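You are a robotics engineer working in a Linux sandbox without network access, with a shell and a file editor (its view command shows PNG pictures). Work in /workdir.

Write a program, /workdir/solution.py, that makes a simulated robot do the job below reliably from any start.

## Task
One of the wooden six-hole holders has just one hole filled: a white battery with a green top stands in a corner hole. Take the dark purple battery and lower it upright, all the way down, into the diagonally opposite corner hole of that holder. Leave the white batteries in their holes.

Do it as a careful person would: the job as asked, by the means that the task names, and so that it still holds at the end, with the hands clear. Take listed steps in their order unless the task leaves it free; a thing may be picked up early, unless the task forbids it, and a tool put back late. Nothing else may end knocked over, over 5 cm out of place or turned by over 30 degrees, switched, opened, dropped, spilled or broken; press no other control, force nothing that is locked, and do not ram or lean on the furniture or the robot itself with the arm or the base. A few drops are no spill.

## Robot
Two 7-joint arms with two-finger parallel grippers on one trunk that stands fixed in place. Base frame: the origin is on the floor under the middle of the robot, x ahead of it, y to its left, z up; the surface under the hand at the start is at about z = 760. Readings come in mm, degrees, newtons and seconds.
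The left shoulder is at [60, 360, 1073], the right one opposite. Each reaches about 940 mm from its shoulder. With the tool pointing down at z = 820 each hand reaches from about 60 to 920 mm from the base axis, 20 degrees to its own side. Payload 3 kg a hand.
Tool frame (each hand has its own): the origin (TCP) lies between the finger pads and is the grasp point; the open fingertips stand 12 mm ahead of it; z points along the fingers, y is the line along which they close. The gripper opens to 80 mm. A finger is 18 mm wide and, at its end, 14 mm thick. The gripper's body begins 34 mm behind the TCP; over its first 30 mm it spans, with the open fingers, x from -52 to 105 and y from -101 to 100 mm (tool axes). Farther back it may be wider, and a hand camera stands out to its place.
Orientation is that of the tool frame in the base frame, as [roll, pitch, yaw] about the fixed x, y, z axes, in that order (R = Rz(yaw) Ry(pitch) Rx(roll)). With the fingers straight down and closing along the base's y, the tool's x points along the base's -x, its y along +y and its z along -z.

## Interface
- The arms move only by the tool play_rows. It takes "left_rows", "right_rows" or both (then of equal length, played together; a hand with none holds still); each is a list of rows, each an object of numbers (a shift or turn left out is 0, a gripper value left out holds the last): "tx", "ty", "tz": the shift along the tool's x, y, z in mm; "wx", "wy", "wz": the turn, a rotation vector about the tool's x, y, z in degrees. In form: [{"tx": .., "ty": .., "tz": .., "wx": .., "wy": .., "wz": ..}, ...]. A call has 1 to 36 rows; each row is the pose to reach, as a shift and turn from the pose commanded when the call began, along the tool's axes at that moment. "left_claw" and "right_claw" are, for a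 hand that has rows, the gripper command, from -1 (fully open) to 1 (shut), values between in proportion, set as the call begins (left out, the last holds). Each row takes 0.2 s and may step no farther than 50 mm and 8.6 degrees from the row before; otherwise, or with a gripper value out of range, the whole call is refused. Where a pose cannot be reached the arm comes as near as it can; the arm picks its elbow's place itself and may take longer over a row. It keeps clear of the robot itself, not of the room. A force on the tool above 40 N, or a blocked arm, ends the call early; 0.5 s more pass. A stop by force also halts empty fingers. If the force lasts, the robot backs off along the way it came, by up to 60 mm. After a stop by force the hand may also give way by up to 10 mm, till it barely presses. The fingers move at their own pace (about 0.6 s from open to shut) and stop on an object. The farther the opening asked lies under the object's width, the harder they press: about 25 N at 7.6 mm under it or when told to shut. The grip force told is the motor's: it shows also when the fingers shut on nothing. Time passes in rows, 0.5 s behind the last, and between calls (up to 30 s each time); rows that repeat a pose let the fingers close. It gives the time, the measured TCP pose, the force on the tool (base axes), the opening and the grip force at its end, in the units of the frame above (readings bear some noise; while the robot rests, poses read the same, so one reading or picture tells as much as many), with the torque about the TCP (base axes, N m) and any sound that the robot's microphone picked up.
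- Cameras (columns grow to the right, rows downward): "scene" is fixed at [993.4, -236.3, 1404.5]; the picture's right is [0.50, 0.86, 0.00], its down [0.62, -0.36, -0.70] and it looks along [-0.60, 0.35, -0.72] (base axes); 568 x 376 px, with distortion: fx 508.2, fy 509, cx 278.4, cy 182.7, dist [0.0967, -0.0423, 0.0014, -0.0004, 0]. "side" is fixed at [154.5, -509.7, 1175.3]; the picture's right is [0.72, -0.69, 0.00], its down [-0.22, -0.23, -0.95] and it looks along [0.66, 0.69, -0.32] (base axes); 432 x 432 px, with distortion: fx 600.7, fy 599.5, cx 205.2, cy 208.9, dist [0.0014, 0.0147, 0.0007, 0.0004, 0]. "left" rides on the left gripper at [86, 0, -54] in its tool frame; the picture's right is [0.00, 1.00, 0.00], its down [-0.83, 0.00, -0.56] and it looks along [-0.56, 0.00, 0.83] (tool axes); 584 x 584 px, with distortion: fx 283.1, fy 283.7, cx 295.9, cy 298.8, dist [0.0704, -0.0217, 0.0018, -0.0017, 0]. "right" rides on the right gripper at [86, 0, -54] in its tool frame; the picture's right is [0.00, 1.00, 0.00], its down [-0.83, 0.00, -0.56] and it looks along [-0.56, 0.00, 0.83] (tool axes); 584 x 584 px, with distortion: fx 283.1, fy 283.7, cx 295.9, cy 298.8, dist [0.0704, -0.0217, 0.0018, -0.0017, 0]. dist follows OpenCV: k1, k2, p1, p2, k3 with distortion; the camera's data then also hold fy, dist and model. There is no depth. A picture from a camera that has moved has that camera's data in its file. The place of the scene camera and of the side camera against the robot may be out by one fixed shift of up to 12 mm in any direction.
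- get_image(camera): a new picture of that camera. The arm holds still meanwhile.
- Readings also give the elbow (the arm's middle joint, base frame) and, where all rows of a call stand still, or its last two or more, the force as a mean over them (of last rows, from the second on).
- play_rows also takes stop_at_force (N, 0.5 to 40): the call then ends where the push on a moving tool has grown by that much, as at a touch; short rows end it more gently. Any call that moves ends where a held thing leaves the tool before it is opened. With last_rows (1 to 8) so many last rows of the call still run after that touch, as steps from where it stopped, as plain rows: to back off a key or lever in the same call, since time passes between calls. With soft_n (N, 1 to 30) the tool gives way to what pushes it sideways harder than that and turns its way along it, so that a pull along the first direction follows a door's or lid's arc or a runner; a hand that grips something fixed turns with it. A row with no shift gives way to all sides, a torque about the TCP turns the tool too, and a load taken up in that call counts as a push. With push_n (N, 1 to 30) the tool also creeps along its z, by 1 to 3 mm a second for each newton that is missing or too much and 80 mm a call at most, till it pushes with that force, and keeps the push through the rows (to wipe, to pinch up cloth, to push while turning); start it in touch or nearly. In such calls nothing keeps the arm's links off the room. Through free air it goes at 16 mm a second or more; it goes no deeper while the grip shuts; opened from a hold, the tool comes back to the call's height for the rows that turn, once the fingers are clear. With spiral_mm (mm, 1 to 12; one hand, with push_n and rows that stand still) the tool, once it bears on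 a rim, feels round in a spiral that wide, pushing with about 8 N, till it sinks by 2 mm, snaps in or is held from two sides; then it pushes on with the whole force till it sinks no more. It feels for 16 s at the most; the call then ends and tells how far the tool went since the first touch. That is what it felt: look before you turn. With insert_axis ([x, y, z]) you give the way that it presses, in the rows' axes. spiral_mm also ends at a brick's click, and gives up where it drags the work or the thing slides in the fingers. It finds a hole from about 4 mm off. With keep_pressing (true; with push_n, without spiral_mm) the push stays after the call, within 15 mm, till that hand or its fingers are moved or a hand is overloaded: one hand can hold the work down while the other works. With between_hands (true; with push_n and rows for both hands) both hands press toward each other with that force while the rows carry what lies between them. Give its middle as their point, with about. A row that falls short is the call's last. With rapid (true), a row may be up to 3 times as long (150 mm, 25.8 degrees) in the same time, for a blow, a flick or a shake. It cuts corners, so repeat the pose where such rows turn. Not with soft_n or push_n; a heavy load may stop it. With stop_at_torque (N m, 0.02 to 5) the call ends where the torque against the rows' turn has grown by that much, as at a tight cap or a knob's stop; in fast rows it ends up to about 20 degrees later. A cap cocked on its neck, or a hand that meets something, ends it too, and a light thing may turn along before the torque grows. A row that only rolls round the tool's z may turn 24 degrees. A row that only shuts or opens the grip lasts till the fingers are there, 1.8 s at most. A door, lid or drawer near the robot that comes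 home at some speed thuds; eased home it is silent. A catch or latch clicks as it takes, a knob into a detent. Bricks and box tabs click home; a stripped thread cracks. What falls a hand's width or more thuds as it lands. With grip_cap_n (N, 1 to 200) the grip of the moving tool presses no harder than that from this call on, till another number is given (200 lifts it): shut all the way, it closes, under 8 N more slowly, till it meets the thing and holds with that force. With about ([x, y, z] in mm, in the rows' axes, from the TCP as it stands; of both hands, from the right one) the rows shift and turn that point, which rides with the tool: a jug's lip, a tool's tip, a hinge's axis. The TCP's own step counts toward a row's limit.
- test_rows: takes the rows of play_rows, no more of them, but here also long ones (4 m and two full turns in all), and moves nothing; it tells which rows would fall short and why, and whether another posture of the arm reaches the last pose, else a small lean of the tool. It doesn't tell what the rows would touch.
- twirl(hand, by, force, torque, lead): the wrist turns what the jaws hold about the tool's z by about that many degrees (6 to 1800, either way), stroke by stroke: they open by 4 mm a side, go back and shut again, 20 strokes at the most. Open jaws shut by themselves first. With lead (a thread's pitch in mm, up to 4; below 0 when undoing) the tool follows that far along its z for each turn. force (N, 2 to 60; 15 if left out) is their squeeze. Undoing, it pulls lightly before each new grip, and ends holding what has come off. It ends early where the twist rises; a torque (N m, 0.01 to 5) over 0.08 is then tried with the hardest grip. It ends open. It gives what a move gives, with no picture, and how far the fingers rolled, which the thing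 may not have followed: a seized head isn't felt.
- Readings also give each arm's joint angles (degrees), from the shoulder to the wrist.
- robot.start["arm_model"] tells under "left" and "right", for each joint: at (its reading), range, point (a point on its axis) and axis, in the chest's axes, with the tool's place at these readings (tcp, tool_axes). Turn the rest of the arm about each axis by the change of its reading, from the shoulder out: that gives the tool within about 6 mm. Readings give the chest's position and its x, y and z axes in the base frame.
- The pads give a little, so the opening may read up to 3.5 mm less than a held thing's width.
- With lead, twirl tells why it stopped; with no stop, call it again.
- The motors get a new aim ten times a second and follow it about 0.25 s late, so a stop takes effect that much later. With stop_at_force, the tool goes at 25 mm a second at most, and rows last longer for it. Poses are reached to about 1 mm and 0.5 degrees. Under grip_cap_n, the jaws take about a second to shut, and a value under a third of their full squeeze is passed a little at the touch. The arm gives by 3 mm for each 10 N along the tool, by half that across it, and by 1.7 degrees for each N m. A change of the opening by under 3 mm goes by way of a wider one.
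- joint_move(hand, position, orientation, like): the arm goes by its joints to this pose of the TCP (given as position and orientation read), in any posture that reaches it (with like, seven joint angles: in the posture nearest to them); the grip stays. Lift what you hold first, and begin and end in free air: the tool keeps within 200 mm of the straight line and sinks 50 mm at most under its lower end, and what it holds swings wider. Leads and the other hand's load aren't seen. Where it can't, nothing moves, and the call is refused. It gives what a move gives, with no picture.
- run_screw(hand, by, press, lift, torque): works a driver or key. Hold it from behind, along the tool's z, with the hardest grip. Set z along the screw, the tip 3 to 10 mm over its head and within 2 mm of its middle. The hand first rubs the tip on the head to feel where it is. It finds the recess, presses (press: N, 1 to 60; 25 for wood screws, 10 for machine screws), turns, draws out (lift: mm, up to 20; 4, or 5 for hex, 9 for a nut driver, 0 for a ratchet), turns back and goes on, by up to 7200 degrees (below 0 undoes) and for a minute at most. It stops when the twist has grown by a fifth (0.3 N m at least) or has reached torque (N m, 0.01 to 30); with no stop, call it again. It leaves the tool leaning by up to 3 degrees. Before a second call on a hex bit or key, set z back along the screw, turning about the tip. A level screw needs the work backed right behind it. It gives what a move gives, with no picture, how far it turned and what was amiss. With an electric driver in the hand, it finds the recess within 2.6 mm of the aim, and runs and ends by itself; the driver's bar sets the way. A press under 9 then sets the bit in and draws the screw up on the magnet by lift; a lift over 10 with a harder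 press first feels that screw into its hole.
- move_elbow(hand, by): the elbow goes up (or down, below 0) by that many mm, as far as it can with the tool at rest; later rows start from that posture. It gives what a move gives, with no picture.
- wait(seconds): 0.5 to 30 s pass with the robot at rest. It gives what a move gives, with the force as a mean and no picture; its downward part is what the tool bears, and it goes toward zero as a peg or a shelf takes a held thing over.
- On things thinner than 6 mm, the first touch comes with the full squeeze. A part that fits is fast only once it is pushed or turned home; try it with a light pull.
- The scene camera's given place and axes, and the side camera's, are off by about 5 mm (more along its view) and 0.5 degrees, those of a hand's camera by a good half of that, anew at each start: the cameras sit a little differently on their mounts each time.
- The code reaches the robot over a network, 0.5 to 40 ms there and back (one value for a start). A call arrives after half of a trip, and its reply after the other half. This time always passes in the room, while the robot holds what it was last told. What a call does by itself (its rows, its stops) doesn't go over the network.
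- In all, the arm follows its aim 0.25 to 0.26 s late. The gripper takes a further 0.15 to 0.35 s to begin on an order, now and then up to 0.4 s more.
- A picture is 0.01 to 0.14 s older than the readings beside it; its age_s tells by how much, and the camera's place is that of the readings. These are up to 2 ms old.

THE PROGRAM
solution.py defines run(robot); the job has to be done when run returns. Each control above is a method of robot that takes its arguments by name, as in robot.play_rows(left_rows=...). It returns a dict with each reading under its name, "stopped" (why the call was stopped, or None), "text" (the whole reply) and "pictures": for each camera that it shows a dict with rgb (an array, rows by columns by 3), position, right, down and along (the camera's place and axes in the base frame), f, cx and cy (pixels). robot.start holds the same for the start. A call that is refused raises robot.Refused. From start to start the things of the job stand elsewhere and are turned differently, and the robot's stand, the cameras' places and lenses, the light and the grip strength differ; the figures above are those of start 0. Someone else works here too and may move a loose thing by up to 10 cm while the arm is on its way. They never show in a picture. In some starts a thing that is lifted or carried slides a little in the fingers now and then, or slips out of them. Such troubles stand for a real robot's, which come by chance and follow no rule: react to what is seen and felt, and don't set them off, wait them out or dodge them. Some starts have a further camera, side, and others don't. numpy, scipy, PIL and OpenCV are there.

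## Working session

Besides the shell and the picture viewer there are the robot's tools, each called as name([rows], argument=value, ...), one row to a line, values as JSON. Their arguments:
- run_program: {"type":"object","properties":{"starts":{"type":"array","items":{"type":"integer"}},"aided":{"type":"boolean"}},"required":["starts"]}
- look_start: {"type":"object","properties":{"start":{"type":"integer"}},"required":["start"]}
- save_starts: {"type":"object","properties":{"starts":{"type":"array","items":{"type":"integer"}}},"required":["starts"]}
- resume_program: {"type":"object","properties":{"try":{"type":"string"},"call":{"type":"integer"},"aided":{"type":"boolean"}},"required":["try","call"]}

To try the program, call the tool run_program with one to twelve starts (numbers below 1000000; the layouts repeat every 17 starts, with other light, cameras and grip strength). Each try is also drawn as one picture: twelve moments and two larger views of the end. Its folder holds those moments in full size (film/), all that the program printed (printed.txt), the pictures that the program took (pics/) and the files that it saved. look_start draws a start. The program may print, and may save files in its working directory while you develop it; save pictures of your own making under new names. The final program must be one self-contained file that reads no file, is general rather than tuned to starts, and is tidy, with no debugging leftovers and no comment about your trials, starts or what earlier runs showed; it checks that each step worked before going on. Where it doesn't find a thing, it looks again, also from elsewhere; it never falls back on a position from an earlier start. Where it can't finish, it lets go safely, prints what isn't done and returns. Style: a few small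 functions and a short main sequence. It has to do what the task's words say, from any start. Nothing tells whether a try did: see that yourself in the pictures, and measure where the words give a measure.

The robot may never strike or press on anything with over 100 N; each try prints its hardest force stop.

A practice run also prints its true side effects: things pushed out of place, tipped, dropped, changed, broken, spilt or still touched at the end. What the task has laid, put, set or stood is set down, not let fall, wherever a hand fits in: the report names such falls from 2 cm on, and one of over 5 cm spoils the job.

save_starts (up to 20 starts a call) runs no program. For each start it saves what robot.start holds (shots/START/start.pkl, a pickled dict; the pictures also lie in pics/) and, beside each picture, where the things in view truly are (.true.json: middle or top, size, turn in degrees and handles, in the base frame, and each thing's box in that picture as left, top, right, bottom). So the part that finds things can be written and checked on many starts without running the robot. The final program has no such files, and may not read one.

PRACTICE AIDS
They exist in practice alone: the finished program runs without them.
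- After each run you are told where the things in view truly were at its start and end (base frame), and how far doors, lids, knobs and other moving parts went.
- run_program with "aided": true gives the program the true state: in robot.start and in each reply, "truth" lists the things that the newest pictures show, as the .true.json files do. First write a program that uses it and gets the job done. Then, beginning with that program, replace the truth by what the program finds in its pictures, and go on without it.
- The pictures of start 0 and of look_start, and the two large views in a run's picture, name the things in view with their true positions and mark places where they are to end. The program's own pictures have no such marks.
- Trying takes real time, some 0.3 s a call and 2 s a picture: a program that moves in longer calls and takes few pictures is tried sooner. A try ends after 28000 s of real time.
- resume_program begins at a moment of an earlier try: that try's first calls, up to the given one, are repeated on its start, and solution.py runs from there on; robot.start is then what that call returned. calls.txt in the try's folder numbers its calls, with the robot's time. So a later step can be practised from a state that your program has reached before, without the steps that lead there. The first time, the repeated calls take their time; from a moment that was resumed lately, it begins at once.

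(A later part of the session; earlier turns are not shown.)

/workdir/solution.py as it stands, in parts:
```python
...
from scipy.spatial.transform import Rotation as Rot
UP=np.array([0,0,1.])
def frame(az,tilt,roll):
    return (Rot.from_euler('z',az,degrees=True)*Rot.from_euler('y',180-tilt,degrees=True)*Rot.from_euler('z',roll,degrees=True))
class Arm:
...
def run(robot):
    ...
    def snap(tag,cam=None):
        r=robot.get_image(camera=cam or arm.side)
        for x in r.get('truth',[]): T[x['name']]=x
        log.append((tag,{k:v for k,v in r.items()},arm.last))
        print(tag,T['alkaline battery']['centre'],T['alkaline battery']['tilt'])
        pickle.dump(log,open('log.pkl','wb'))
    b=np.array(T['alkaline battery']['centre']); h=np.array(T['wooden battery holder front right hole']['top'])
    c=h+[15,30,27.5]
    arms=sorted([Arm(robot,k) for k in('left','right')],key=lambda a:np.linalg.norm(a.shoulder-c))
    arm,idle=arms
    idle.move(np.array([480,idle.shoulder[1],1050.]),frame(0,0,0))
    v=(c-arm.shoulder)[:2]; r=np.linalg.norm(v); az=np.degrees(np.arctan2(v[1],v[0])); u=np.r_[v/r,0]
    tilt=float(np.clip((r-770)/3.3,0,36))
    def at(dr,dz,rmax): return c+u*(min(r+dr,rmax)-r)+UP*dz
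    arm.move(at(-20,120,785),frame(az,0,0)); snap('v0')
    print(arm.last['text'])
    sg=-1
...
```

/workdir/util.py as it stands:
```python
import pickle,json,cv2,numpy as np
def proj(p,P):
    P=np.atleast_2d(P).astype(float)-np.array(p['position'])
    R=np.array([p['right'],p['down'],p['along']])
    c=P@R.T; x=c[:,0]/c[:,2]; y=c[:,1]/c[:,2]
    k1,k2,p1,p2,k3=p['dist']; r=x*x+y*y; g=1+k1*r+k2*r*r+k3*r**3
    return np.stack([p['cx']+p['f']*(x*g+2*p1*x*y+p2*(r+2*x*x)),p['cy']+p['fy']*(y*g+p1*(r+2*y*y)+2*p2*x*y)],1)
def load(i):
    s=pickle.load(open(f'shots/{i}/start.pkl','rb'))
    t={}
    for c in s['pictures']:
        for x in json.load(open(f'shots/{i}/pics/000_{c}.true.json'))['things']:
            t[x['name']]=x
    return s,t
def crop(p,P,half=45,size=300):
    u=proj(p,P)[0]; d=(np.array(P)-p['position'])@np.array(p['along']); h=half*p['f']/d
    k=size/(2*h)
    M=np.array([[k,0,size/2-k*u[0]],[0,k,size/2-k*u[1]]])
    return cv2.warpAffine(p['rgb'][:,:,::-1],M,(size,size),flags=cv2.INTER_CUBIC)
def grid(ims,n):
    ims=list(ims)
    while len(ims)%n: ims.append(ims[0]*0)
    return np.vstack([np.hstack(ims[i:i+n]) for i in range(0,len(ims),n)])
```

run_program(starts=[0,14,5], aided=true)

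```text
start 0: the program crashed; ended at 20 s after 23 calls; force stops 0; side effects: none; picture: runs/003_start0/film.png
truly, at the start (base frame, mm): alkaline battery middle [696.0, -13.0, 816.0], turned -90.0 degrees; wooden battery holder front right hole top [680.0, -25.0, 763.0], turned -90.0 degrees; torch head middle [490.0, -300.0, 821.0], turned -90.0 degrees; pocket torch middle [490.0, -300.0, 785.0], turned -90.0 degrees; first label right end middle [567.0, 153.0, 760.0], turned to -0.0 degrees (shut -150.0, open 150.0); paper label middle [567.0, 176.0, 760.0], turned -90.0 degrees; first label left end middle [567.0, 198.0, 760.0], turned to -0.0 degrees (shut -150.0, open 150.0); second label left end middle [524.0, 82.0, 760.0], turned to -0.0 degrees (shut -150.0, open 150.0); fourth label right end middle [527.0, -201.0, 760.0], turned to -0.0 degrees (shut -150.0, open 150.0); tester button middle [511.0, 295.0, 781.0], slid to -0.0 (shut 0.0, open 2.0); paper label middle [527.0, -178.0, 760.0], turned -90.0 degrees; paper label middle [524.0, 60.0, 760.0], turned -90.0 degrees; motor rig first spring contact middle [654.0, -392.0, 775.0], slid to -0.0 (shut 0.0, open 4.0); fourth label left end middle [527.0, -156.0, 760.0], turned to -0.0 degrees (shut -150.0, open 150.0); rechargeable battery middle [490.0, -380.0, 788.0], turned 10.0 degrees; second label right end middle [524.0, 37.0, 760.0], turned to -0.0 degrees (shut -150.0, open 150.0)
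truly, at the end (base frame, mm): alkaline battery middle [696.0, -13.0, 816.0], turned -90.0 degrees; wooden battery holder front right hole top [680.0, -25.0, 763.0], turned -90.0 degrees; rechargeable battery middle [710.0, 35.0, 788.0], turned -90.0 degrees; wooden battery holder middle [695.0, 5.0, 775.0], turned -90.0 degrees; long wooden template middle [546.0, 0.0, 761.0], turned -90.0 degrees; second label right end middle [524.0, 37.0, 760.0], turned to -0.0 degrees (shut -150.0, open 150.0); third label left end middle [524.0, -38.0, 760.0], turned to -0.0 degrees (shut -150.0, open 150.0); square wooden frame middle [724.0, -173.0, 761.0], turned -90.0 degrees; paper label middle [524.0, 60.0, 760.0], turned -90.0 degrees; paper label middle [524.0, -60.0, 760.0], turned -90.0 degrees; torch head middle [490.0, -300.0, 821.0], turned -90.0 degrees; second label left end middle [524.0, 82.0, 760.0], turned to -0.0 degrees (shut -150.0, open 150.0); third label right end middle [524.0, -83.0, 760.0], turned to -0.0 degrees (shut -150.0, open 150.0); first label right end middle [567.0, 153.0, 760.0], turned to -0.0 degrees (shut -150.0, open 150.0); paper label middle [567.0, 176.0, 760.0], turned -90.0 degrees; rechargeable battery middle [490.0, -380.0, 788.0], turned 10.0 degrees
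truly, parts that move: first label right end turns from -150 (shut) to 150 (open) degrees: -0 at the start, -0 to -0 on the way, -0 at the end; first label left end turns from -150 (shut) to 150 (open) degrees: -0 at the start, -0 to -0 on the way, -0 at the end; second label left end turns from -150 (shut) to 150 (open) degrees: -0 at the start, -0 to -0 on the way, -0 at the end; fourth label right end turns from -150 (shut) to 150 (open) degrees: -0 at the start, -0 to -0 on the way, -0 at the end; tester button slides from 0 (shut) to 2 (open) mm: -0 at the start, -0 to -0 on the way, -0 at the end; motor rig first spring contact slides from 0 (shut) to 4 (open) mm: -0 at the start, -0 to -0 on the way, -0 at the end; fourth label left end turns from -150 (shut) to 150 (open) degrees: -0 at the start, -0 to -0 on the way, -0 at the end; second label right end turns from -150 (shut) to 150 (open) degrees: -0 at the start, -0 to -0 on the way, -0 at the end
79.7 0.0 [40.8, 38.3, -13.6, 92.5, 12.4, 40.6, 113.0] None []
v120 [696.0, -13.0, 816.0] 0
left t 12.3 to [695.    5.  900.5] err [0.2 1.  1.1] [  7.38   1.17 -18.96] F [-0.1, 0.4, 0.1] w 79.7 0.0 [84.2, 71.6, -75.5, 95.2, 87.3, 60.0, 118.6] None []
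v180 [696.0, -13.0, 816.0] 0
left t 14.3 to [696. -13. 870.] err [-1.4 18.  31.6] [ -8.39 -18.36 -19.88] F [-0.2, -0.8, -0.1] w 39.8 0.1 [84.3, 71.6, -75.5, 95.2, 87.3, 60.0, 118.7] None []
pre [696.0, -13.0, 816.0] 0
left t 15.1 to [696. -13. 870.] err [-1.4 18.1 31.6] [ -8.39 -18.36 -19.88] F [-0.8, -0.6, -0.6] w 39.8 0.0 [84.3, 71.6, -75.5, 95.2, 87.3, 60.0, 118.7] None []
left t 15.8 to [696. -13. 835.] err [-1.4 18.1 66.6] [ -8.39 -18.36 -19.88] F [0.6, 0.6, -0.3] w 39.8 0.0 [84.3, 71.6, -75.5, 95.2, 87.3, 60.0, 118.7] None []
left t 16.5 to [696. -13. 835.] err [-1.3 18.1 66.6] [ -8.39 -18.36 -19.88] F [-0.1, 0.4, 0.2] w 39.8 0.2 [84.3, 71.6, -75.5, 95.2, 87.3, 60.0, 118.7] None []
at [696.0, -13.0, 816.0] 0
left t 17.8 to [696. -13. 835.] err [-1.4 18.2 66.6] [ -8.39 -18.36 -19.88] F [0.7, 0.1, -0.2] w 0.0 19.4 [84.3, 71.6, -75.5, 95.2, 87.3, 60.0, 118.7] None []
shut [696.0, -13.0, 816.0] 0
left t 18.5 to [696. -13. 847.] err [-1.3 18.1 54.6] [ -8.39 -18.36 -19.88] F [0.7, -0.7, -0.1] w 0.0 19.1 [84.3, 71.6, -75.5, 95.2, 87.3, 60.0, 118.7] None []
lift [696.0, -13.0, 816.0] 0
left t 19.3 to [680. -25. 847.] err [14.6 30.2 54.6] [ -8.39 -18.36 -19.88] F [-0.3, 0.3, 0.0] w 0.0 19.3 [84.3, 71.6, -75.5, 95.2, 87.3, 60.0, 118.7] None []
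left t 20.0 to [680. -25. 847.] err [14.7 30.1 54.6] [ -8.39 -18.36 -19.88] F [-0.3, -0.4, -0.7] w 0.0 19.7 [84.3, 71.6, -75.5, 95.2, 87.3, 60.0, 118.7] None []
over [696.0, -13.0, 816.0] 0
Traceback (most recent call last):
  File "solution.py", line 53, in run
    arm.move(o-UP*45,R,step=3,stop_at_force=5); snap('down')
    ~~~~~~~~^^^^^^^^^^^^^^^^^^^^^^^^^^^^^^^^^^
  File "solution.py", line 17, in move
    s.last=s.robot.play_rows(**{s.side+'_rows':rows},**kw)
           ~~~~~~~~~~~~~~~~~^^^^^^^^^^^^^^^^^^^^^^^^^^^^^^
Refused: the rows must be a list of 1 to 36 entries

start 14: the program crashed; ended at 20 s after 23 calls; force stops 0; side effects: none; picture: runs/003_start14/film.png
truly, at the start (base frame, mm): alkaline battery middle [878.0, -13.0, 816.0], turned -90.0 degrees; wooden battery holder front right hole top [862.0, -25.0, 763.0], turned -90.0 degrees; torch head middle [540.0, -300.0, 821.0], turned -90.0 degrees; paper label middle [617.0, 176.0, 760.0], turned -90.0 degrees; first label right end middle [617.0, 153.0, 760.0], turned to -0.0 degrees (shut -150.0, open 150.0); first label left end middle [617.0, 198.0, 760.0], turned to -0.0 degrees (shut -150.0, open 150.0); tester button middle [561.0, 295.0, 781.0], slid to -0.0 (shut 0.0, open 2.0); second label left end middle [574.0, 82.0, 760.0], turned to -0.0 degrees (shut -150.0, open 150.0); paper label middle [574.0, 60.0, 760.0], turned -90.0 degrees; torch button middle [528.0, -300.0, 786.0], slid to -0.0 (shut 0.0, open 2.0); pocket torch middle [540.0, -300.0, 785.0], turned -90.0 degrees; tester first spring contact middle [551.0, 335.0, 787.0], slid to -0.0 (shut 0.0, open 4.0); second label right end middle [574.0, 37.0, 760.0], turned to -0.0 degrees (shut -150.0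, open 150.0); battery tester middle [565.0, 315.0, 777.0], turned -90.0 degrees; rechargeable battery middle [540.0, -380.0, 788.0], turned 10.0 degrees; long wooden template middle [596.0, 0.0, 761.0], turned -90.0 degrees
truly, at the end (base frame, mm): alkaline battery middle [878.0, -13.0, 816.0], turned -90.0 degrees; wooden battery holder front right hole top [862.0, -25.0, 763.0], turned -90.0 degrees; rechargeable battery middle [892.0, 35.0, 788.0], turned -90.0 degrees; wooden battery holder middle [877.0, 5.0, 775.0], turned -90.0 degrees; torch head middle [540.0, -300.0, 821.0], turned -90.0 degrees; square wooden frame middle [774.0, -173.0, 761.0], turned -90.0 degrees; rechargeable battery middle [540.0, -380.0, 788.0], turned 10.0 degrees; rechargeable battery middle [540.0, -410.0, 788.0], turned 80.0 degrees; torch button middle [528.0, -300.0, 786.0], slid to -0.0 (shut 0.0, open 2.0); long wooden template middle [596.0, 0.0, 761.0], turned -90.0 degrees; first label right end middle [617.0, 153.0, 760.0], turned to -0.0 degrees (shut -150.0, open 150.0); rechargeable battery middle [540.0, -440.0, 788.0], turned 150.0 degrees; pocket torch middle [540.0, -300.0, 785.0], turned -90.0 degrees; second label right end middle [574.0, 37.0, 760.0], turned to -0.0 degrees (shut -150.0, open 150.0); paper label middle [574.0, 60.0, 760.0], turned -90.0 degrees; paper label middle [617.0, 176.0, 760.0], turned -90.0 degrees
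truly, parts that move: first label right end turns from -150 (shut) to 150 (open) degrees: -0 at the start, -0 to -0 on the way, -0 at the end; first label left end turns from -150 (shut) to 150 (open) degrees: -0 at the start, -0 to -0 on the way, -0 at the end; tester button slides from 0 (shut) to 2 (open) mm: -0 at the start, -0 to -0 on the way, -0 at the end; second label left end turns from -150 (shut) to 150 (open) degrees: -0 at the start, -0 to -0 on the way, -0 at the end; torch button slides from 0 (shut) to 2 (open) mm: -0 at the start, -0 to -0 on the way, -0 at the end; tester first spring contact slides from 0 (shut) to 4 (open) mm: -0 at the start, -0 to -0 on the way, -0 at the end; second label right end turns from -150 (shut) to 150 (open) degrees: -0 at the start, -0 to -0 on the way, -0 at the end; third label left end turns from -150 (shut) to 150 (open) degrees: -0 at the start, -0 to -0 on the way, -0 at the end
0, 55.3, 12.0, 56.3, 115.8] None []
v120 [878.0, -13.0, 816.0] 0
left t 12.2 to [848.9  17.2 900.5] err [-24.08   9.48   0.3 ] [ 14.2    3.34 -37.1 ] F [-0.3, 0.4, 0.6] w 79.9 0.0 [53.6, 82.1, -76.6, 52.4, 83.1, 70.8, 118.6] None []
v180 [878.0, -13.0, 816.0] 0
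left t 13.5 to [878. -13. 870.] err [-52.4  39.7  30.3] [ 21.61  11.7  -35.46] F [0.9, 0.4, 0.0] w 40.0 0.0 [53.8, 85.3, -82.4, 51.8, 89.0, 73.3, 119.3] None []
pre [878.0, -13.0, 816.0] 0
left t 14.3 to [878. -13. 870.] err [-52.5  39.5  30.4] [ 21.6   11.14 -35.37] F [-1.0, 0.0, 0.1] w 40.0 0.1 [54.5, 85.3, -82.3, 52.8, 89.2, 72.7, 118.8] None []
left t 15.8 to [878. -13. 835.] err [-52.4  39.3  64.2] [ 21.11  11.2  -35.44] F [-0.6, 0.8, 0.5] w 40.0 0.2 [54.4, 85.2, -82.0, 52.9, 89.5, 72.7, 118.6] None []
left t 16.6 to [878. -13. 835.] err [-52.9  38.9  64.4] [ 21.03  10.75 -34.77] F [-0.8, -0.2, 0.1] w 40.0 0.1 [55.1, 85.2, -82.0, 53.9, 89.6, 72.0, 118.8] None []
at [878.0, -13.0, 816.0] 0
left t 17.9 to [878. -13. 835.] err [-53.1  38.6  63.4] [ 21.03  10.75 -34.77] F [0.0, 0.8, 0.1] w 0.1 32.0 [55.1, 85.2, -81.9, 53.9, 89.6, 71.9, 118.8] None []
shut [878.0, -13.0, 816.0] 0
left t 18.7 to [878. -13. 847.] err [-53.3  38.4  51.1] [ 20.55  10.79 -34.94] F [-0.2, -0.4, 0.0] w 0.1 32.7 [55.0, 85.1, -81.6, 54.0, 89.9, 71.9, 118.6] None []
lift [878.0, -13.0, 816.0] 0
left t 19.5 to [862. -25. 847.] err [-37.5  50.3  51.2] [ 20.47  10.33 -34.26] F [-0.3, 0.5, -0.3] w 0.1 31.9 [55.6, 85.1, -81.6, 54.9, 90.0, 71.3, 118.7] None []
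left t 20.2 to [862. -25. 847.] err [-37.7  49.1  49.8] [ 19.91   9.87 -34.39] F [0.1, 0.2, 0.0] w 0.1 32.1 [56.1, 85.0, -81.2, 55.8, 90.6, 70.6, 118.2] None []
over [878.0, -13.0, 816.0] 0
Traceback (most recent call last):
  File "solution.py", line 53, in run
    arm.move(o-UP*45,R,step=3,stop_at_force=5); snap('down')
    ~~~~~~~~^^^^^^^^^^^^^^^^^^^^^^^^^^^^^^^^^^
  File "solution.py", line 17, in move
    s.last=s.robot.play_rows(**{s.side+'_rows':rows},**kw)
           ~~~~~~~~~~~~~~~~~^^^^^^^^^^^^^^^^^^^^^^^^^^^^^^
Refused: the rows must be a list of 1 to 36 entries

start 5: the program crashed; ended at 20 s after 23 calls; force stops 0; side effects: none; picture: runs/003_start5/film.png
truly, at the start (base frame, mm): alkaline battery middle [728.0, 206.0, 816.0], turned -90.0 degrees; wooden battery holder front right hole top [712.0, 194.0, 763.0], turned -90.0 degrees; recycling tub lid middle [510.0, 610.0, 841.0], turned -90.0 degrees; square wooden frame middle [724.0, -123.0, 761.0], turned -90.0 degrees; charger start button middle [594.0, 455.0, 787.0], slid to -0.0 (shut 0.0, open 2.0); tester first spring contact middle [501.0, 385.0, 787.0], slid to -0.0 (shut 0.0, open 4.0); torch head middle [490.0, -250.0, 821.0], turned -90.0 degrees; zinc carbon battery middle [495.0, 458.0, 770.0], turned 90.0 degrees; small wooden box middle [495.0, 480.0, 776.0], turned -90.0 degrees; zinc carbon battery middle [495.0, 480.0, 770.0], turned -90.0 degrees; zinc carbon battery middle [495.0, 502.0, 770.0], turned -90.0 degrees; paper label middle [527.0, -128.0, 760.0], turned -90.0 degrees; fourth label left end middle [527.0, -106.0, 760.0], turned to -0.0 degrees (shut -150.0, open 150.0); fourth label right end middle [527.0, -151.0, 760.0], turned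 to -0.0 degrees (shut -150.0, open 150.0); tester button middle [511.0, 345.0, 781.0], slid to -0.0 (shut 0.0, open 2.0); battery tester middle [515.0, 365.0, 777.0], turned -90.0 degrees
truly, at the end (base frame, mm): alkaline battery middle [728.0, 206.0, 816.0], turned -90.0 degrees; wooden battery holder front right hole top [712.0, 194.0, 763.0], turned -90.0 degrees; rechargeable battery middle [742.0, 254.0, 788.0], turned -90.0 degrees; wooden battery holder middle [727.0, 224.0, 775.0], turned -90.0 degrees; paper label middle [567.0, 226.0, 760.0], turned -90.0 degrees; first label right end middle [567.0, 203.0, 760.0], turned to -0.0 degrees (shut -150.0, open 150.0); first label left end middle [567.0, 248.0, 760.0], turned to -0.0 degrees (shut -150.0, open 150.0); torch head middle [490.0, -250.0, 821.0], turned -90.0 degrees; rechargeable battery middle [490.0, -360.0, 788.0], turned 80.0 degrees; second label left end middle [524.0, 132.0, 760.0], turned to -0.0 degrees (shut -150.0, open 150.0); rechargeable battery middle [490.0, -330.0, 788.0], turned 10.0 degrees; rechargeable battery middle [490.0, -390.0, 788.0], turned 150.0 degrees; paper label middle [524.0, 110.0, 760.0], turned -90.0 degrees; tester button middle [511.0, 345.0, 781.0], slid to -0.0 (shut 0.0, open 2.0); rechargeables rack middle [505.0, -360.0, 775.0], turned -90.0 degrees; second label right end middle [524.0, 87.0, 760.0], turned to -0.0 degrees (shut -150.0, open 150.0)
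truly, parts that move: charger start button slides from 0 (shut) to 2 (open) mm: -0 at the start, -0 to -0 on the way, -0 at the end; tester first spring contact slides from 0 (shut) to 4 (open) mm: -0 at the start, -0 to -0 on the way, -0 at the end; fourth label left end turns from -150 (shut) to 150 (open) degrees: -0 at the start, -0 to -0 on the way, -0 at the end; fourth label right end turns from -150 (shut) to 150 (open) degrees: -0 at the start, -0 to -0 on the way, -0 at the end; tester button slides from 0 (shut) to 2 (open) mm: -0 at the start, -0 to -0 on the way, -0 at the end; first label left end turns from -150 (shut) to 150 (open) degrees: -0 at the start, -0 to -0 on the way, -0 at the end; first label right end turns from -150 (shut) to 150 (open) degrees: -0 at the start, -0 to -0 on the way, -0 at the end; second label left end turns from -150 (shut) to 150 (open) degrees: -0 at the start, -0 to -0 on the way, -0 at the end
0, 30.6, -12.2, 105.3, 10.3, 35.0, 113.6] None []
v120 [728.0, 206.0, 816.0] 0
left t 13.4 to [727.  224.  900.5] err [ 0.2 -0.7  1.6] [  4.73   2.39 -13.69] F [-1.4, -0.4, -0.1] w 80.1 0.1 [74.3, 68.7, -76.7, 107.0, 90.0, 57.0, 119.0] None []
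v180 [728.0, 206.0, 816.0] 0
left t 14.7 to [728. 206. 870.] err [-0.9 17.4 32. ] [ -3.25 -21.69 -14.42] F [-0.2, -0.7, 0.7] w 40.0 0.0 [74.4, 68.5, -76.6, 107.2, 90.2, 56.6, 118.7] None []
pre [728.0, 206.0, 816.0] 0
left t 15.5 to [728. 206. 870.] err [-0.9 17.4 32. ] [ -3.25 -21.69 -14.42] F [-0.2, -0.4, -1.0] w 40.0 0.1 [74.4, 68.5, -76.6, 107.2, 90.2, 56.6, 118.7] None []
left t 16.2 to [728. 206. 835.] err [-0.9 17.4 67. ] [ -3.25 -21.69 -14.42] F [0.8, -0.6, 0.4] w 40.0 0.1 [74.4, 68.5, -76.6, 107.2, 90.2, 56.6, 118.7] None []
left t 16.9 to [728. 206. 835.] err [-0.9 17.4 67. ] [ -3.25 -21.69 -14.42] F [0.6, 0.3, 0.0] w 40.0 0.3 [74.4, 68.5, -76.6, 107.2, 90.2, 56.6, 118.7] None []
at [728.0, 206.0, 816.0] 0
left t 18.2 to [728. 206. 835.] err [-0.9 17.4 67. ] [ -3.25 -21.69 -14.42] F [-0.7, -0.8, 0.5] w 0.0 26.8 [74.4, 68.5, -76.6, 107.2, 90.2, 56.6, 118.7] None []
shut [728.0, 206.0, 816.0] 0
left t 18.9 to [728. 206. 847.] err [-0.9 17.4 55. ] [ -3.25 -21.69 -14.42] F [0.2, 0.3, -0.2] w 0.0 27.2 [74.4, 68.5, -76.6, 107.2, 90.2, 56.6, 118.7] None []
lift [728.0, 206.0, 816.0] 0
left t 19.7 to [712. 194. 847.] err [15.1 29.4 55. ] [ -3.25 -21.69 -14.42] F [-0.4, 0.8, -0.4] w 0.0 27.1 [74.4, 68.5, -76.6, 107.2, 90.2, 56.6, 118.7] None []
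left t 20.4 to [712. 194. 847.] err [15.1 29.4 55. ] [ -3.25 -21.69 -14.42] F [0.1, -0.1, -0.6] w 0.0 27.6 [74.4, 68.5, -76.6, 107.2, 90.2, 56.6, 118.7] None []
over [728.0, 206.0, 816.0] 0
Traceback (most recent call last):
  File "solution.py", line 53, in run
    arm.move(o-UP*45,R,step=3,stop_at_force=5); snap('down')
    ~~~~~~~~^^^^^^^^^^^^^^^^^^^^^^^^^^^^^^^^^^
  File "solution.py", line 17, in move
    s.last=s.robot.play_rows(**{s.side+'_rows':rows},**kw)
           ~~~~~~~~~~~~~~~~~^^^^^^^^^^^^^^^^^^^^^^^^^^^^^^
Refused: the rows must be a list of 1 to 36 entries
```

```bash
cd /workdir; python3 - <<'E'
s=open('solution.py').read()
s=s.replace("UP=np.array([0,0,1.])","UP=np.array([0,0,1.])\nimport builtins\ndef print(*a): builtins.print(*a,file=open('dbg.txt','a'))")
s=s.replace("key=lambda a:np.linalg.norm(a.shoulder-c)","key=lambda a:np.linalg.norm(a.shoulder-b)")
s=s.replace("    sg=-1\n","    sg=1 if arm.side=='left' else -1\n")
s=s.replace(",-60)",",60*sg)").replace(",-120)",",120*sg)").replace(",-180)",",180*sg)")
open('solution.py','w').write(s)
E
ls runs/003_start0 runs/003_start0/pics; cat runs/003_start0/calls.txt | head -8; head -40 runs/003_start0/printed.txt | cut -c1-250
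```

```text
runs/003_start0:
calls.txt
film
film.png
log.pkl
pics
printed.txt
solution.py

runs/003_start0/pics:
000_left.json
000_left.png
000_right.json
000_right.png
000_scene.json
000_scene.png
000_side.json
000_side.png
003_left.json
003_left.png
006_left.json
006_left.png
008_left.json
008_left.png
011_left.json
011_left.png
013_left.json
013_left.png
017_left.json
017_left.png
020_left.json
020_left.png
022_left.json
022_left.png
025_left.json
025_left.png
1 2.0 s play_rows
2 4.5 s play_rows
3 4.5 s get_image
4 7.0 s play_rows
5 7.0 s get_image
6 9.6 s play_rows
7 9.6 s get_image
8 12.3 s play_rows
right t 2.0 to [ 480. -360. 1050.] err [0.  0.  0.5] [ 0.  -0.1  0. ] F [-0.2, -0.2, -0.7] w 80.1 0.0 [0.9, -20.8, -0.9, 143.8, -0.3, 56.9, 0.3] None []
left t 4.5 to [677.5  14.8 910.5] err [-0.54 -0.56  0.  ] [ 0.    0.   -0.19] F [-0.5, -0.4, 0.3] w 79.7 0.1 [22.2, 38.0, 8.8, 87.6, -6.6, 54.8, 3.6] None []
v0 [696.0, -13.0, 816.0] 0
t: 4.5
left_position: [677.0, 14.2, 910.5]
left_orientation: [180.0, 0.0, 150.6]
left_force: [-0.5, -0.4, 0.3]
left_wrist_torque: [0.01, -0.03, -0.01]
left_grip_width: 79.7
left_gripper_force: 0.1
left_joint angles: [22.2, 38.0, 8.8, 87.6, -6.6, 54.8, 3.6]
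left_elbow: [293.7, 250.4, 1272.7]
right_position: [479.8, -360.3, 1050.5]
right_orientation: [180.0, 0.0, -180.0]
right_force: [-0.4, -0.2, 0.4]
right_wrist_torque: [0.01, 0.01, 0.0]
right_grip_width: 80.1
right_gripper_force: 0.1
right_joint angles: [0.9, -20.8, -0.9, 143.8, -0.4, 56.9, 0.3]
right_elbow: [27.0, -363.2, 1398.3]
left joints allow a turn about the tool's z of: [230.0, -130.0]
chest position: [-0.0, 0.1, 1073.1]
chest axes: [[1.0, -0.0001, 0.0], [0.0001, 1.0, -0.0001], [0.0, 0.0001, 1.0]]
left t 7.0 to [695.    5.  900.5] err [ 0.6  0.2 -0.2] [-0.04 -0.16  0.12] F [-0.5, -0.3, -0.4] w 79.7 0.0 [31.2, 37.6, -2.3, 92.6, 2.0, 39.7, 58.9] None []
v60 [696.0, -13.0, 816.0] 0
left t 9.6 to [695.    5.  900.5] err [-0.5  0.4  0.5] [ 0.08 -0.02  0.19] F [-0.5, 0.2, 1.3] w 79.7 0.0 [40.8, 38.3, -13.6, 92.5, 12.4, 40.6, 113.0] None []
v120 [696.0, -13.0, 816.0] 0
left t 12.3 to [695.    5.  900.5] err [0.2 1.  1.1] [  7.38   1.17 -18.96] F [-0.1, 0.4, 0.1] w 79.7 0.0 [84.2, 71.6, -75.5, 95.2, 87.3, 60.0, 118.6] None []
v180 [696.0, -13.0, 816.0] 0
left t 14.3 to [696. -13. 870.] err [-1.4 18.  31.6] [ -8.39 -18.36 -19.88] F [-0.2, -0.8, -0.1] w 39.8 0.1 [84.3, 71.6, -75.5, 95.2, 87.3, 60.0, 118.7] None []
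pre [696.0, -13.0, 816.0] 0
left t 15.1 to [696. -13. 870.] err [-1.4 18.1 31.6] [ -8.39 -18.36 -19.88] F [-0.8, -0.6, -0.6] w 39.8 0.0 [84.3, 71.6, -75.5, 95.2, 87.3, 60.0, 118.7] None []
left t 15.8 to [696. -13. 835.] err [-1.4 18.1 66.6] [ -8.39 -18.36 -19.88] F [0.6, 0.6, -0.3] w 39.8 0.0 [84.3, 71.6, -75.5, 95.2, 87.3, 60.0, 118.7] None []
left t 16.5 to [696. -13. 835.] err [-1.3 18.1 66.6] [ -8.39 -18.36 -19.88] F [-0.1, 0.4, 0.2] w 39.8 0.2 [84.3, 71.6, -75.5, 95.2, 87.3, 60.0, 118.7] None []
at [696.0, -13.0, 816.0] 0
left t 17.8 to [696. -13. 835.] err [-1.4 18.2 66.6] [ -8.39 -18.36 -19.88] F [0.7, 0.1, -0.2] w 0.0 19.4 [84.3, 71.6, -75.5, 95.2, 87.3, 60.0, 118.7] None []
shut [696.0, -13.0, 816.0] 0
left t 18.5 to [696. -13. 847.] err [-1.3 18.1 54.6] [ -8.39 -18.36 -19.88] F [0.7, -0.7, -0.1] w 0.0 19.1 [84.3, 71.6, -75.5, 95.2, 87.3, 60.0, 118.7] None []
lift [696.0, -13.0, 816.0] 0
left t 19.3 to [680. -25. 847.] err [14.6 30.2 54.6] [ -8.39 -18.36 -19.88] F [-0.3, 0.3, 0.0] w 0.0 19.3 [84.3, 71.6, -75.5, 95.2, 87.3, 60.0, 118.7] None []
```

run_program(starts=[0,14], aided=true)

```text
start 0: the program ran to its end; ended at 31 s after 28 calls; force stops 0; side effects: none; picture: runs/004_start0/film.png
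truly, at the start (base frame, mm): alkaline battery middle [696.0, -13.0, 816.0], turned -90.0 degrees; wooden battery holder front right hole top [680.0, -25.0, 763.0], turned -90.0 degrees; torch head middle [490.0, -300.0, 821.0], turned -90.0 degrees; pocket torch middle [490.0, -300.0, 785.0], turned -90.0 degrees; first label right end middle [567.0, 153.0, 760.0], turned to -0.0 degrees (shut -150.0, open 150.0); paper label middle [567.0, 176.0, 760.0], turned -90.0 degrees; first label left end middle [567.0, 198.0, 760.0], turned to -0.0 degrees (shut -150.0, open 150.0); second label left end middle [524.0, 82.0, 760.0], turned to -0.0 degrees (shut -150.0, open 150.0); fourth label right end middle [527.0, -201.0, 760.0], turned to -0.0 degrees (shut -150.0, open 150.0); tester button middle [511.0, 295.0, 781.0], slid to -0.0 (shut 0.0, open 2.0); paper label middle [527.0, -178.0, 760.0], turned -90.0 degrees; paper label middle [524.0, 60.0, 760.0], turned -90.0 degrees; motor rig first spring contact middle [654.0, -392.0, 775.0], slid to -0.0 (shut 0.0, open 4.0); fourth label left end middle [527.0, -156.0, 760.0], turned to -0.0 degrees (shut -150.0, open 150.0); rechargeable battery middle [490.0, -380.0, 788.0], turned 10.0 degrees; second label right end middle [524.0, 37.0, 760.0], turned to -0.0 degrees (shut -150.0, open 150.0)
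truly, at the end (base frame, mm): alkaline battery middle [681.0, -25.0, 788.0], turned -90.0 degrees; wooden battery holder front right hole top [680.0, -25.0, 763.0], turned -90.0 degrees; rechargeable battery middle [710.0, 35.0, 788.0], turned -90.0 degrees; wooden battery holder middle [695.0, 5.0, 775.0], turned -90.0 degrees; long wooden template middle [546.0, 0.0, 761.0], turned -90.0 degrees; square wooden frame middle [724.0, -173.0, 761.0], turned -90.0 degrees; third label left end middle [524.0, -38.0, 760.0], turned to -0.0 degrees (shut -150.0, open 150.0); paper label middle [524.0, -60.0, 760.0], turned -90.0 degrees; third label right end middle [524.0, -83.0, 760.0], turned to -0.0 degrees (shut -150.0, open 150.0); second label right end middle [524.0, 37.0, 760.0], turned to -0.0 degrees (shut -150.0, open 150.0); paper label middle [524.0, 60.0, 760.0], turned -90.0 degrees; second label left end middle [524.0, 82.0, 760.0], turned to -0.0 degrees (shut -150.0, open 150.0); fourth label left end middle [527.0, -156.0, 760.0], turned to -0.0 degrees (shut -150.0, open 150.0); first label right end middle [567.0, 153.0, 760.0], turned to -0.0 degrees (shut -150.0, open 150.0); paper label middle [527.0, -178.0, 760.0], turned -90.0 degrees; tester first spring contact middle [501.0, 335.0, 787.0], slid to -0.0 (shut 0.0, open 4.0)
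truly, parts that move: first label right end turns from -150 (shut) to 150 (open) degrees: -0 at the start, -0 to -0 on the way, -0 at the end; first label left end turns from -150 (shut) to 150 (open) degrees: -0 at the start, -0 to -0 on the way, -0 at the end; second label left end turns from -150 (shut) to 150 (open) degrees: -0 at the start, -0 to -0 on the way, -0 at the end; fourth label right end turns from -150 (shut) to 150 (open) degrees: -0 at the start, -0 to -0 on the way, -0 at the end; tester button slides from 0 (shut) to 2 (open) mm: -0 at the start, -0 to -0 on the way, -0 at the end; motor rig first spring contact slides from 0 (shut) to 4 (open) mm: -0 at the start, -0 to -0 on the way, -0 at the end; fourth label left end turns from -150 (shut) to 150 (open) degrees: -0 at the start, -0 to -0 on the way, -0 at the end; second label right end turns from -150 (shut) to 150 (open) degrees: -0 at the start, -0 to -0 on the way, -0 at the end

start 14: the program ran to its end; ended at 33 s after 28 calls; force stops 0; side effects: none; picture: runs/004_start14/film.png
truly, at the start (base frame, mm): alkaline battery middle [878.0, -13.0, 816.0], turned -90.0 degrees; wooden battery holder front right hole top [862.0, -25.0, 763.0], turned -90.0 degrees; torch head middle [540.0, -300.0, 821.0], turned -90.0 degrees; paper label middle [617.0, 176.0, 760.0], turned -90.0 degrees; first label right end middle [617.0, 153.0, 760.0], turned to -0.0 degrees (shut -150.0, open 150.0); first label left end middle [617.0, 198.0, 760.0], turned to -0.0 degrees (shut -150.0, open 150.0); tester button middle [561.0, 295.0, 781.0], slid to -0.0 (shut 0.0, open 2.0); second label left end middle [574.0, 82.0, 760.0], turned to -0.0 degrees (shut -150.0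, open 150.0); paper label middle [574.0, 60.0, 760.0], turned -90.0 degrees; torch button middle [528.0, -300.0, 786.0], slid to -0.0 (shut 0.0, open 2.0); pocket torch middle [540.0, -300.0, 785.0], turned -90.0 degrees; tester first spring contact middle [551.0, 335.0, 787.0], slid to -0.0 (shut 0.0, open 4.0); second label right end middle [574.0, 37.0, 760.0], turned to -0.0 degrees (shut -150.0, open 150.0); battery tester middle [565.0, 315.0, 777.0], turned -90.0 degrees; rechargeable battery middle [540.0, -380.0, 788.0], turned 10.0 degrees; long wooden template middle [596.0, 0.0, 761.0], turned -90.0 degrees
truly, at the end (base frame, mm): alkaline battery middle [862.0, -25.0, 788.0], turned -90.0 degrees; wooden battery holder front right hole top [862.0, -25.0, 763.0], turned -90.0 degrees; wooden battery holder middle [877.0, 5.0, 775.0], turned -90.0 degrees; rechargeable battery middle [892.0, 35.0, 788.0], turned -90.0 degrees; square wooden frame middle [774.0, -173.0, 761.0], turned -90.0 degrees; tester first spring contact middle [551.0, 335.0, 787.0], slid to -0.0 (shut 0.0, open 4.0); tester button middle [561.0, 295.0, 781.0], slid to -0.0 (shut 0.0, open 2.0); zinc carbon battery middle [545.0, 408.0, 770.0], turned 90.0 degrees; battery tester middle [565.0, 315.0, 777.0], turned -90.0 degrees; small wooden box middle [545.0, 430.0, 776.0], turned -90.0 degrees; zinc carbon battery middle [545.0, 430.0, 770.0], turned -90.0 degrees; recycling tub lid middle [560.0, 560.0, 841.0], turned -90.0 degrees; zinc carbon battery middle [545.0, 452.0, 770.0], turned -90.0 degrees; long wooden template middle [596.0, 0.0, 761.0], turned -90.0 degrees; third label left end middle [574.0, -38.0, 760.0], turned to -0.0 degrees (shut -150.0, open 150.0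); charger start button middle [644.0, 405.0, 787.0], slid to -0.0 (shut 0.0, open 2.0)
truly, parts that move: first label right end turns from -150 (shut) to 150 (open) degrees: -0 at the start, -0 to -0 on the way, -0 at the end; first label left end turns from -150 (shut) to 150 (open) degrees: -0 at the start, -0 to -0 on the way, -0 at the end; tester button slides from 0 (shut) to 2 (open) mm: -0 at the start, -0 to -0 on the way, -0 at the end; second label left end turns from -150 (shut) to 150 (open) degrees: -0 at the start, -0 to -0 on the way, -0 at the end; torch button slides from 0 (shut) to 2 (open) mm: -0 at the start, -0 to -0 on the way, -0 at the end; tester first spring contact slides from 0 (shut) to 4 (open) mm: -0 at the start, -0 to -0 on the way, -0 at the end; second label right end turns from -150 (shut) to 150 (open) degrees: -0 at the start, -0 to -0 on the way, -0 at the end; fourth label right end turns from -150 (shut) to 150 (open) degrees: -0 at the start, -0 to -0 on the way, -0 at the end
```

```bash
cd /workdir; for i in 0 14; do grep -E "^(left|right) t|^[a-z0-9]+ \[" runs/004_start$i/dbg.txt | tail -18| cut -c1-200; done; python3 -c "
from util import *
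for i in (0,14):
    L=pickle.load(open(f'runs/004_start{i}/log.pkl','rb'))
    ims=[]
    for tag,r,last in L:
        p=list(r['pictures'].values())[0]
        im=p['rgb'][:,:,::-1].copy(); cv2.putText(im,tag,(5,25),0,1,(0,255,0),2); ims.append(cv2.resize(im,(438,438),interpolation=cv2.INTER_AREA))
    cv2.imwrite(f'v/a{i}.png',grid(ims,4))
print([k for k in r])
"
```

```text
pre [696.0, -13.0, 816.0] 0
right t 15.6 to [696. -13. 870.] err [-0.5 -0.5 -0.7] [ 0.12  0.19 -0.09] F [1.1, -0.2, -0.3] w 40.2 0.2 [-1.2, 53.2, 40.9, 80.8, -37.0, 59.9, -162.8] None []
right t 17.7 to [696. -13. 835.] err [ 0.5 -0.4  0.6] [-0.5   0.06 -0.19] F [0.7, 0.1, -0.2] w 40.2 0.2 [0.3, 56.1, 38.9, 80.0, -38.7, 57.7, -162.0] None []
right t 18.6 to [696. -13. 835.] err [0.9 0.6 0.7] [-0.07 -0.27  0.41] F [-0.4, 0.2, -0.6] w 40.2 0.1 [0.1, 56.1, 39.1, 80.3, -38.8, 57.1, -162.4] None []
at [696.0, -13.0, 816.0] 0
right t 20.7 to [696. -13. 835.] err [-0.4  0.1 -0.6] [ 0.21  0.24 -0.09] F [0.5, 0.2, -0.2] w 13.4 25.0 [-0.1, 56.2, 39.2, 80.4, -38.4, 57.1, -162.2] None []
shut [696.0, -13.0, 816.0] 0
right t 22.1 to [696. -13. 847.] err [ 1.1  0.2 -0.8] [ 0.21  0.24 -0.09] F [-0.5, -0.3, -0.5] w 13.4 25.1 [-0.3, 55.4, 39.7, 80.1, -37.8, 58.2, -162.5] None []
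lift [698.0, -12.0, 828.0] 0
right t 23.4 to [680. -25. 847.] err [-0.3  0.   0.8] [-0.07 -0.27 -0.09] F [0.8, 0.7, 0.2] w 13.4 25.1 [-3.0, 51.7, 40.2, 87.3, -38.2, 55.2, -161.0] None []
right t 24.4 to [680. -25. 847.] err [-0.3  0.   0.8] [-0.07 -0.27 -0.09] F [0.1, 0.5, -0.2] w 13.4 25.1 [-3.0, 51.7, 40.2, 87.3, -38.2, 55.2, -161.0] None []
over [681.0, -25.0, 829.0] 1
right t 26.4 to [680. -25. 802.] err [ 0.4  0.3 32.3] [-0.07 -0.27 -0.09] F [0.2, -0.4, -0.3] w 13.4 24.8 [-2.4, 53.0, 39.4, 86.8, -38.9, 54.2, -160.8] stopped in row 7 (right hand): the force on the 
down [681.0, -24.0, 815.0] 0
right t 28.4 to [680.4 -24.7 834.3] err [-0.8 -0.9 -0.3] [0.21 0.24 0.41] F [0.3, -0.1, 0.2] w 32.7 0.0 [-2.8, 53.1, 39.7, 86.9, -38.5, 54.4, -161.6] None []
open [681.0, -25.0, 788.0] 0
right t 30.8 to [680.4 -24.7 904.3] err [-0.3 -0.7 -0.5] [-0.06  0.31  0.01] F [-0.3, 0.9, -0.8] w 32.7 0.1 [-4.5, 47.1, 42.8, 86.7, -34.9, 60.4, -163.0] None []
end [681.0, -25.0, 788.0] 0
pre [878.0, -13.0, 816.0] 0
right t 15.9 to [878. -13. 870.] err [-0.3 -0.4 -0.4] [ 0.03  0.12 -0.02] F [-0.7, 0.0, -1.0] w 39.9 0.0 [7.5, 72.7, 29.3, 50.3, -41.8, 27.9, -164.1] None []
right t 18.1 to [878. -13. 835.] err [0.9 1.  0.5] [-0.07 -0.25  0.1 ] F [-1.3, -0.5, -0.5] w 39.9 0.1 [9.3, 78.0, 28.4, 45.1, -41.8, 26.8, -165.0] None []
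right t 19.0 to [878. -13. 835.] err [-0.1 -0.3 -0.2] [-0.07 -0.25  0.1 ] F [0.4, -0.1, -0.1] w 39.9 0.0 [9.0, 77.5, 28.2, 46.2, -42.0, 26.4, -164.6] None []
at [878.0, -13.0, 816.0] 0
right t 21.2 to [878. -13. 835.] err [ 0.  -0.2 -0.1] [0.07 0.25 0.04] F [-0.1, -0.4, 0.0] w 13.0 42.4 [8.9, 77.7, 28.7, 45.8, -41.6, 27.0, -165.1] None []
shut [878.0, -13.0, 816.0] 1
right t 22.6 to [878. -13. 847.] err [0.  0.  0.9] [ 0.07  0.25 -0.46] F [-0.2, 0.7, 0.2] w 13.0 41.6 [8.6, 75.8, 28.5, 47.4, -41.6, 27.4, -164.0] None []
lift [878.0, -13.0, 829.0] 1
right t 24.1 to [862. -25. 847.] err [-0.2 -0.3  0.3] [-0.07 -0.25  0.  ] F [0.3, 0.6, -1.1] w 13.0 42.2 [5.6, 69.4, 26.5, 59.6, -44.3, 21.8, -159.5] None []
right t 25.0 to [862. -25. 847.] err [-0.2 -0.2  0.1] [-0.07 -0.25  0.  ] F [0.1, -0.2, 0.2] w 13.0 42.1 [5.6, 69.4, 26.5, 59.6, -44.3, 21.8, -159.5] None []
over [862.0, -25.0, 828.0] 1
right t 29.0 to [862. -25. 802.] err [-0.2  0.1  5.4] [0.07 0.25 0.04] F [-0.2, 0.5, 1.0] w 13.0 42.0 [6.9, 74.9, 25.9, 54.9, -44.1, 20.9, -160.5] stopped in row 17 (right hand): the force on the tool
down [862.0, -25.0, 788.0] 1
right t 31.0 to [861.8 -24.9 807.4] err [-0.1  0.   0. ] [-0.07 -0.25  0.  ] F [0.0, 0.1, 0.3] w 32.2 0.1 [7.1, 74.8, 25.3, 55.2, -44.5, 20.3, -159.9] None []
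open [862.0, -25.0, 788.0] 0
right t 33.4 to [861.8 -24.9 877.4] err [ 0.4 -0.4  0.2] [ 0.03  0.12 -0.02] F [0.0, 0.0, 0.3] w 32.2 0.1 [4.6, 66.2, 28.0, 61.5, -43.3, 23.9, -160.3] None []
end [862.0, -25.0, 788.0] 0
['stopped', 'text', 'taken', 'truth', 'pictures']
```

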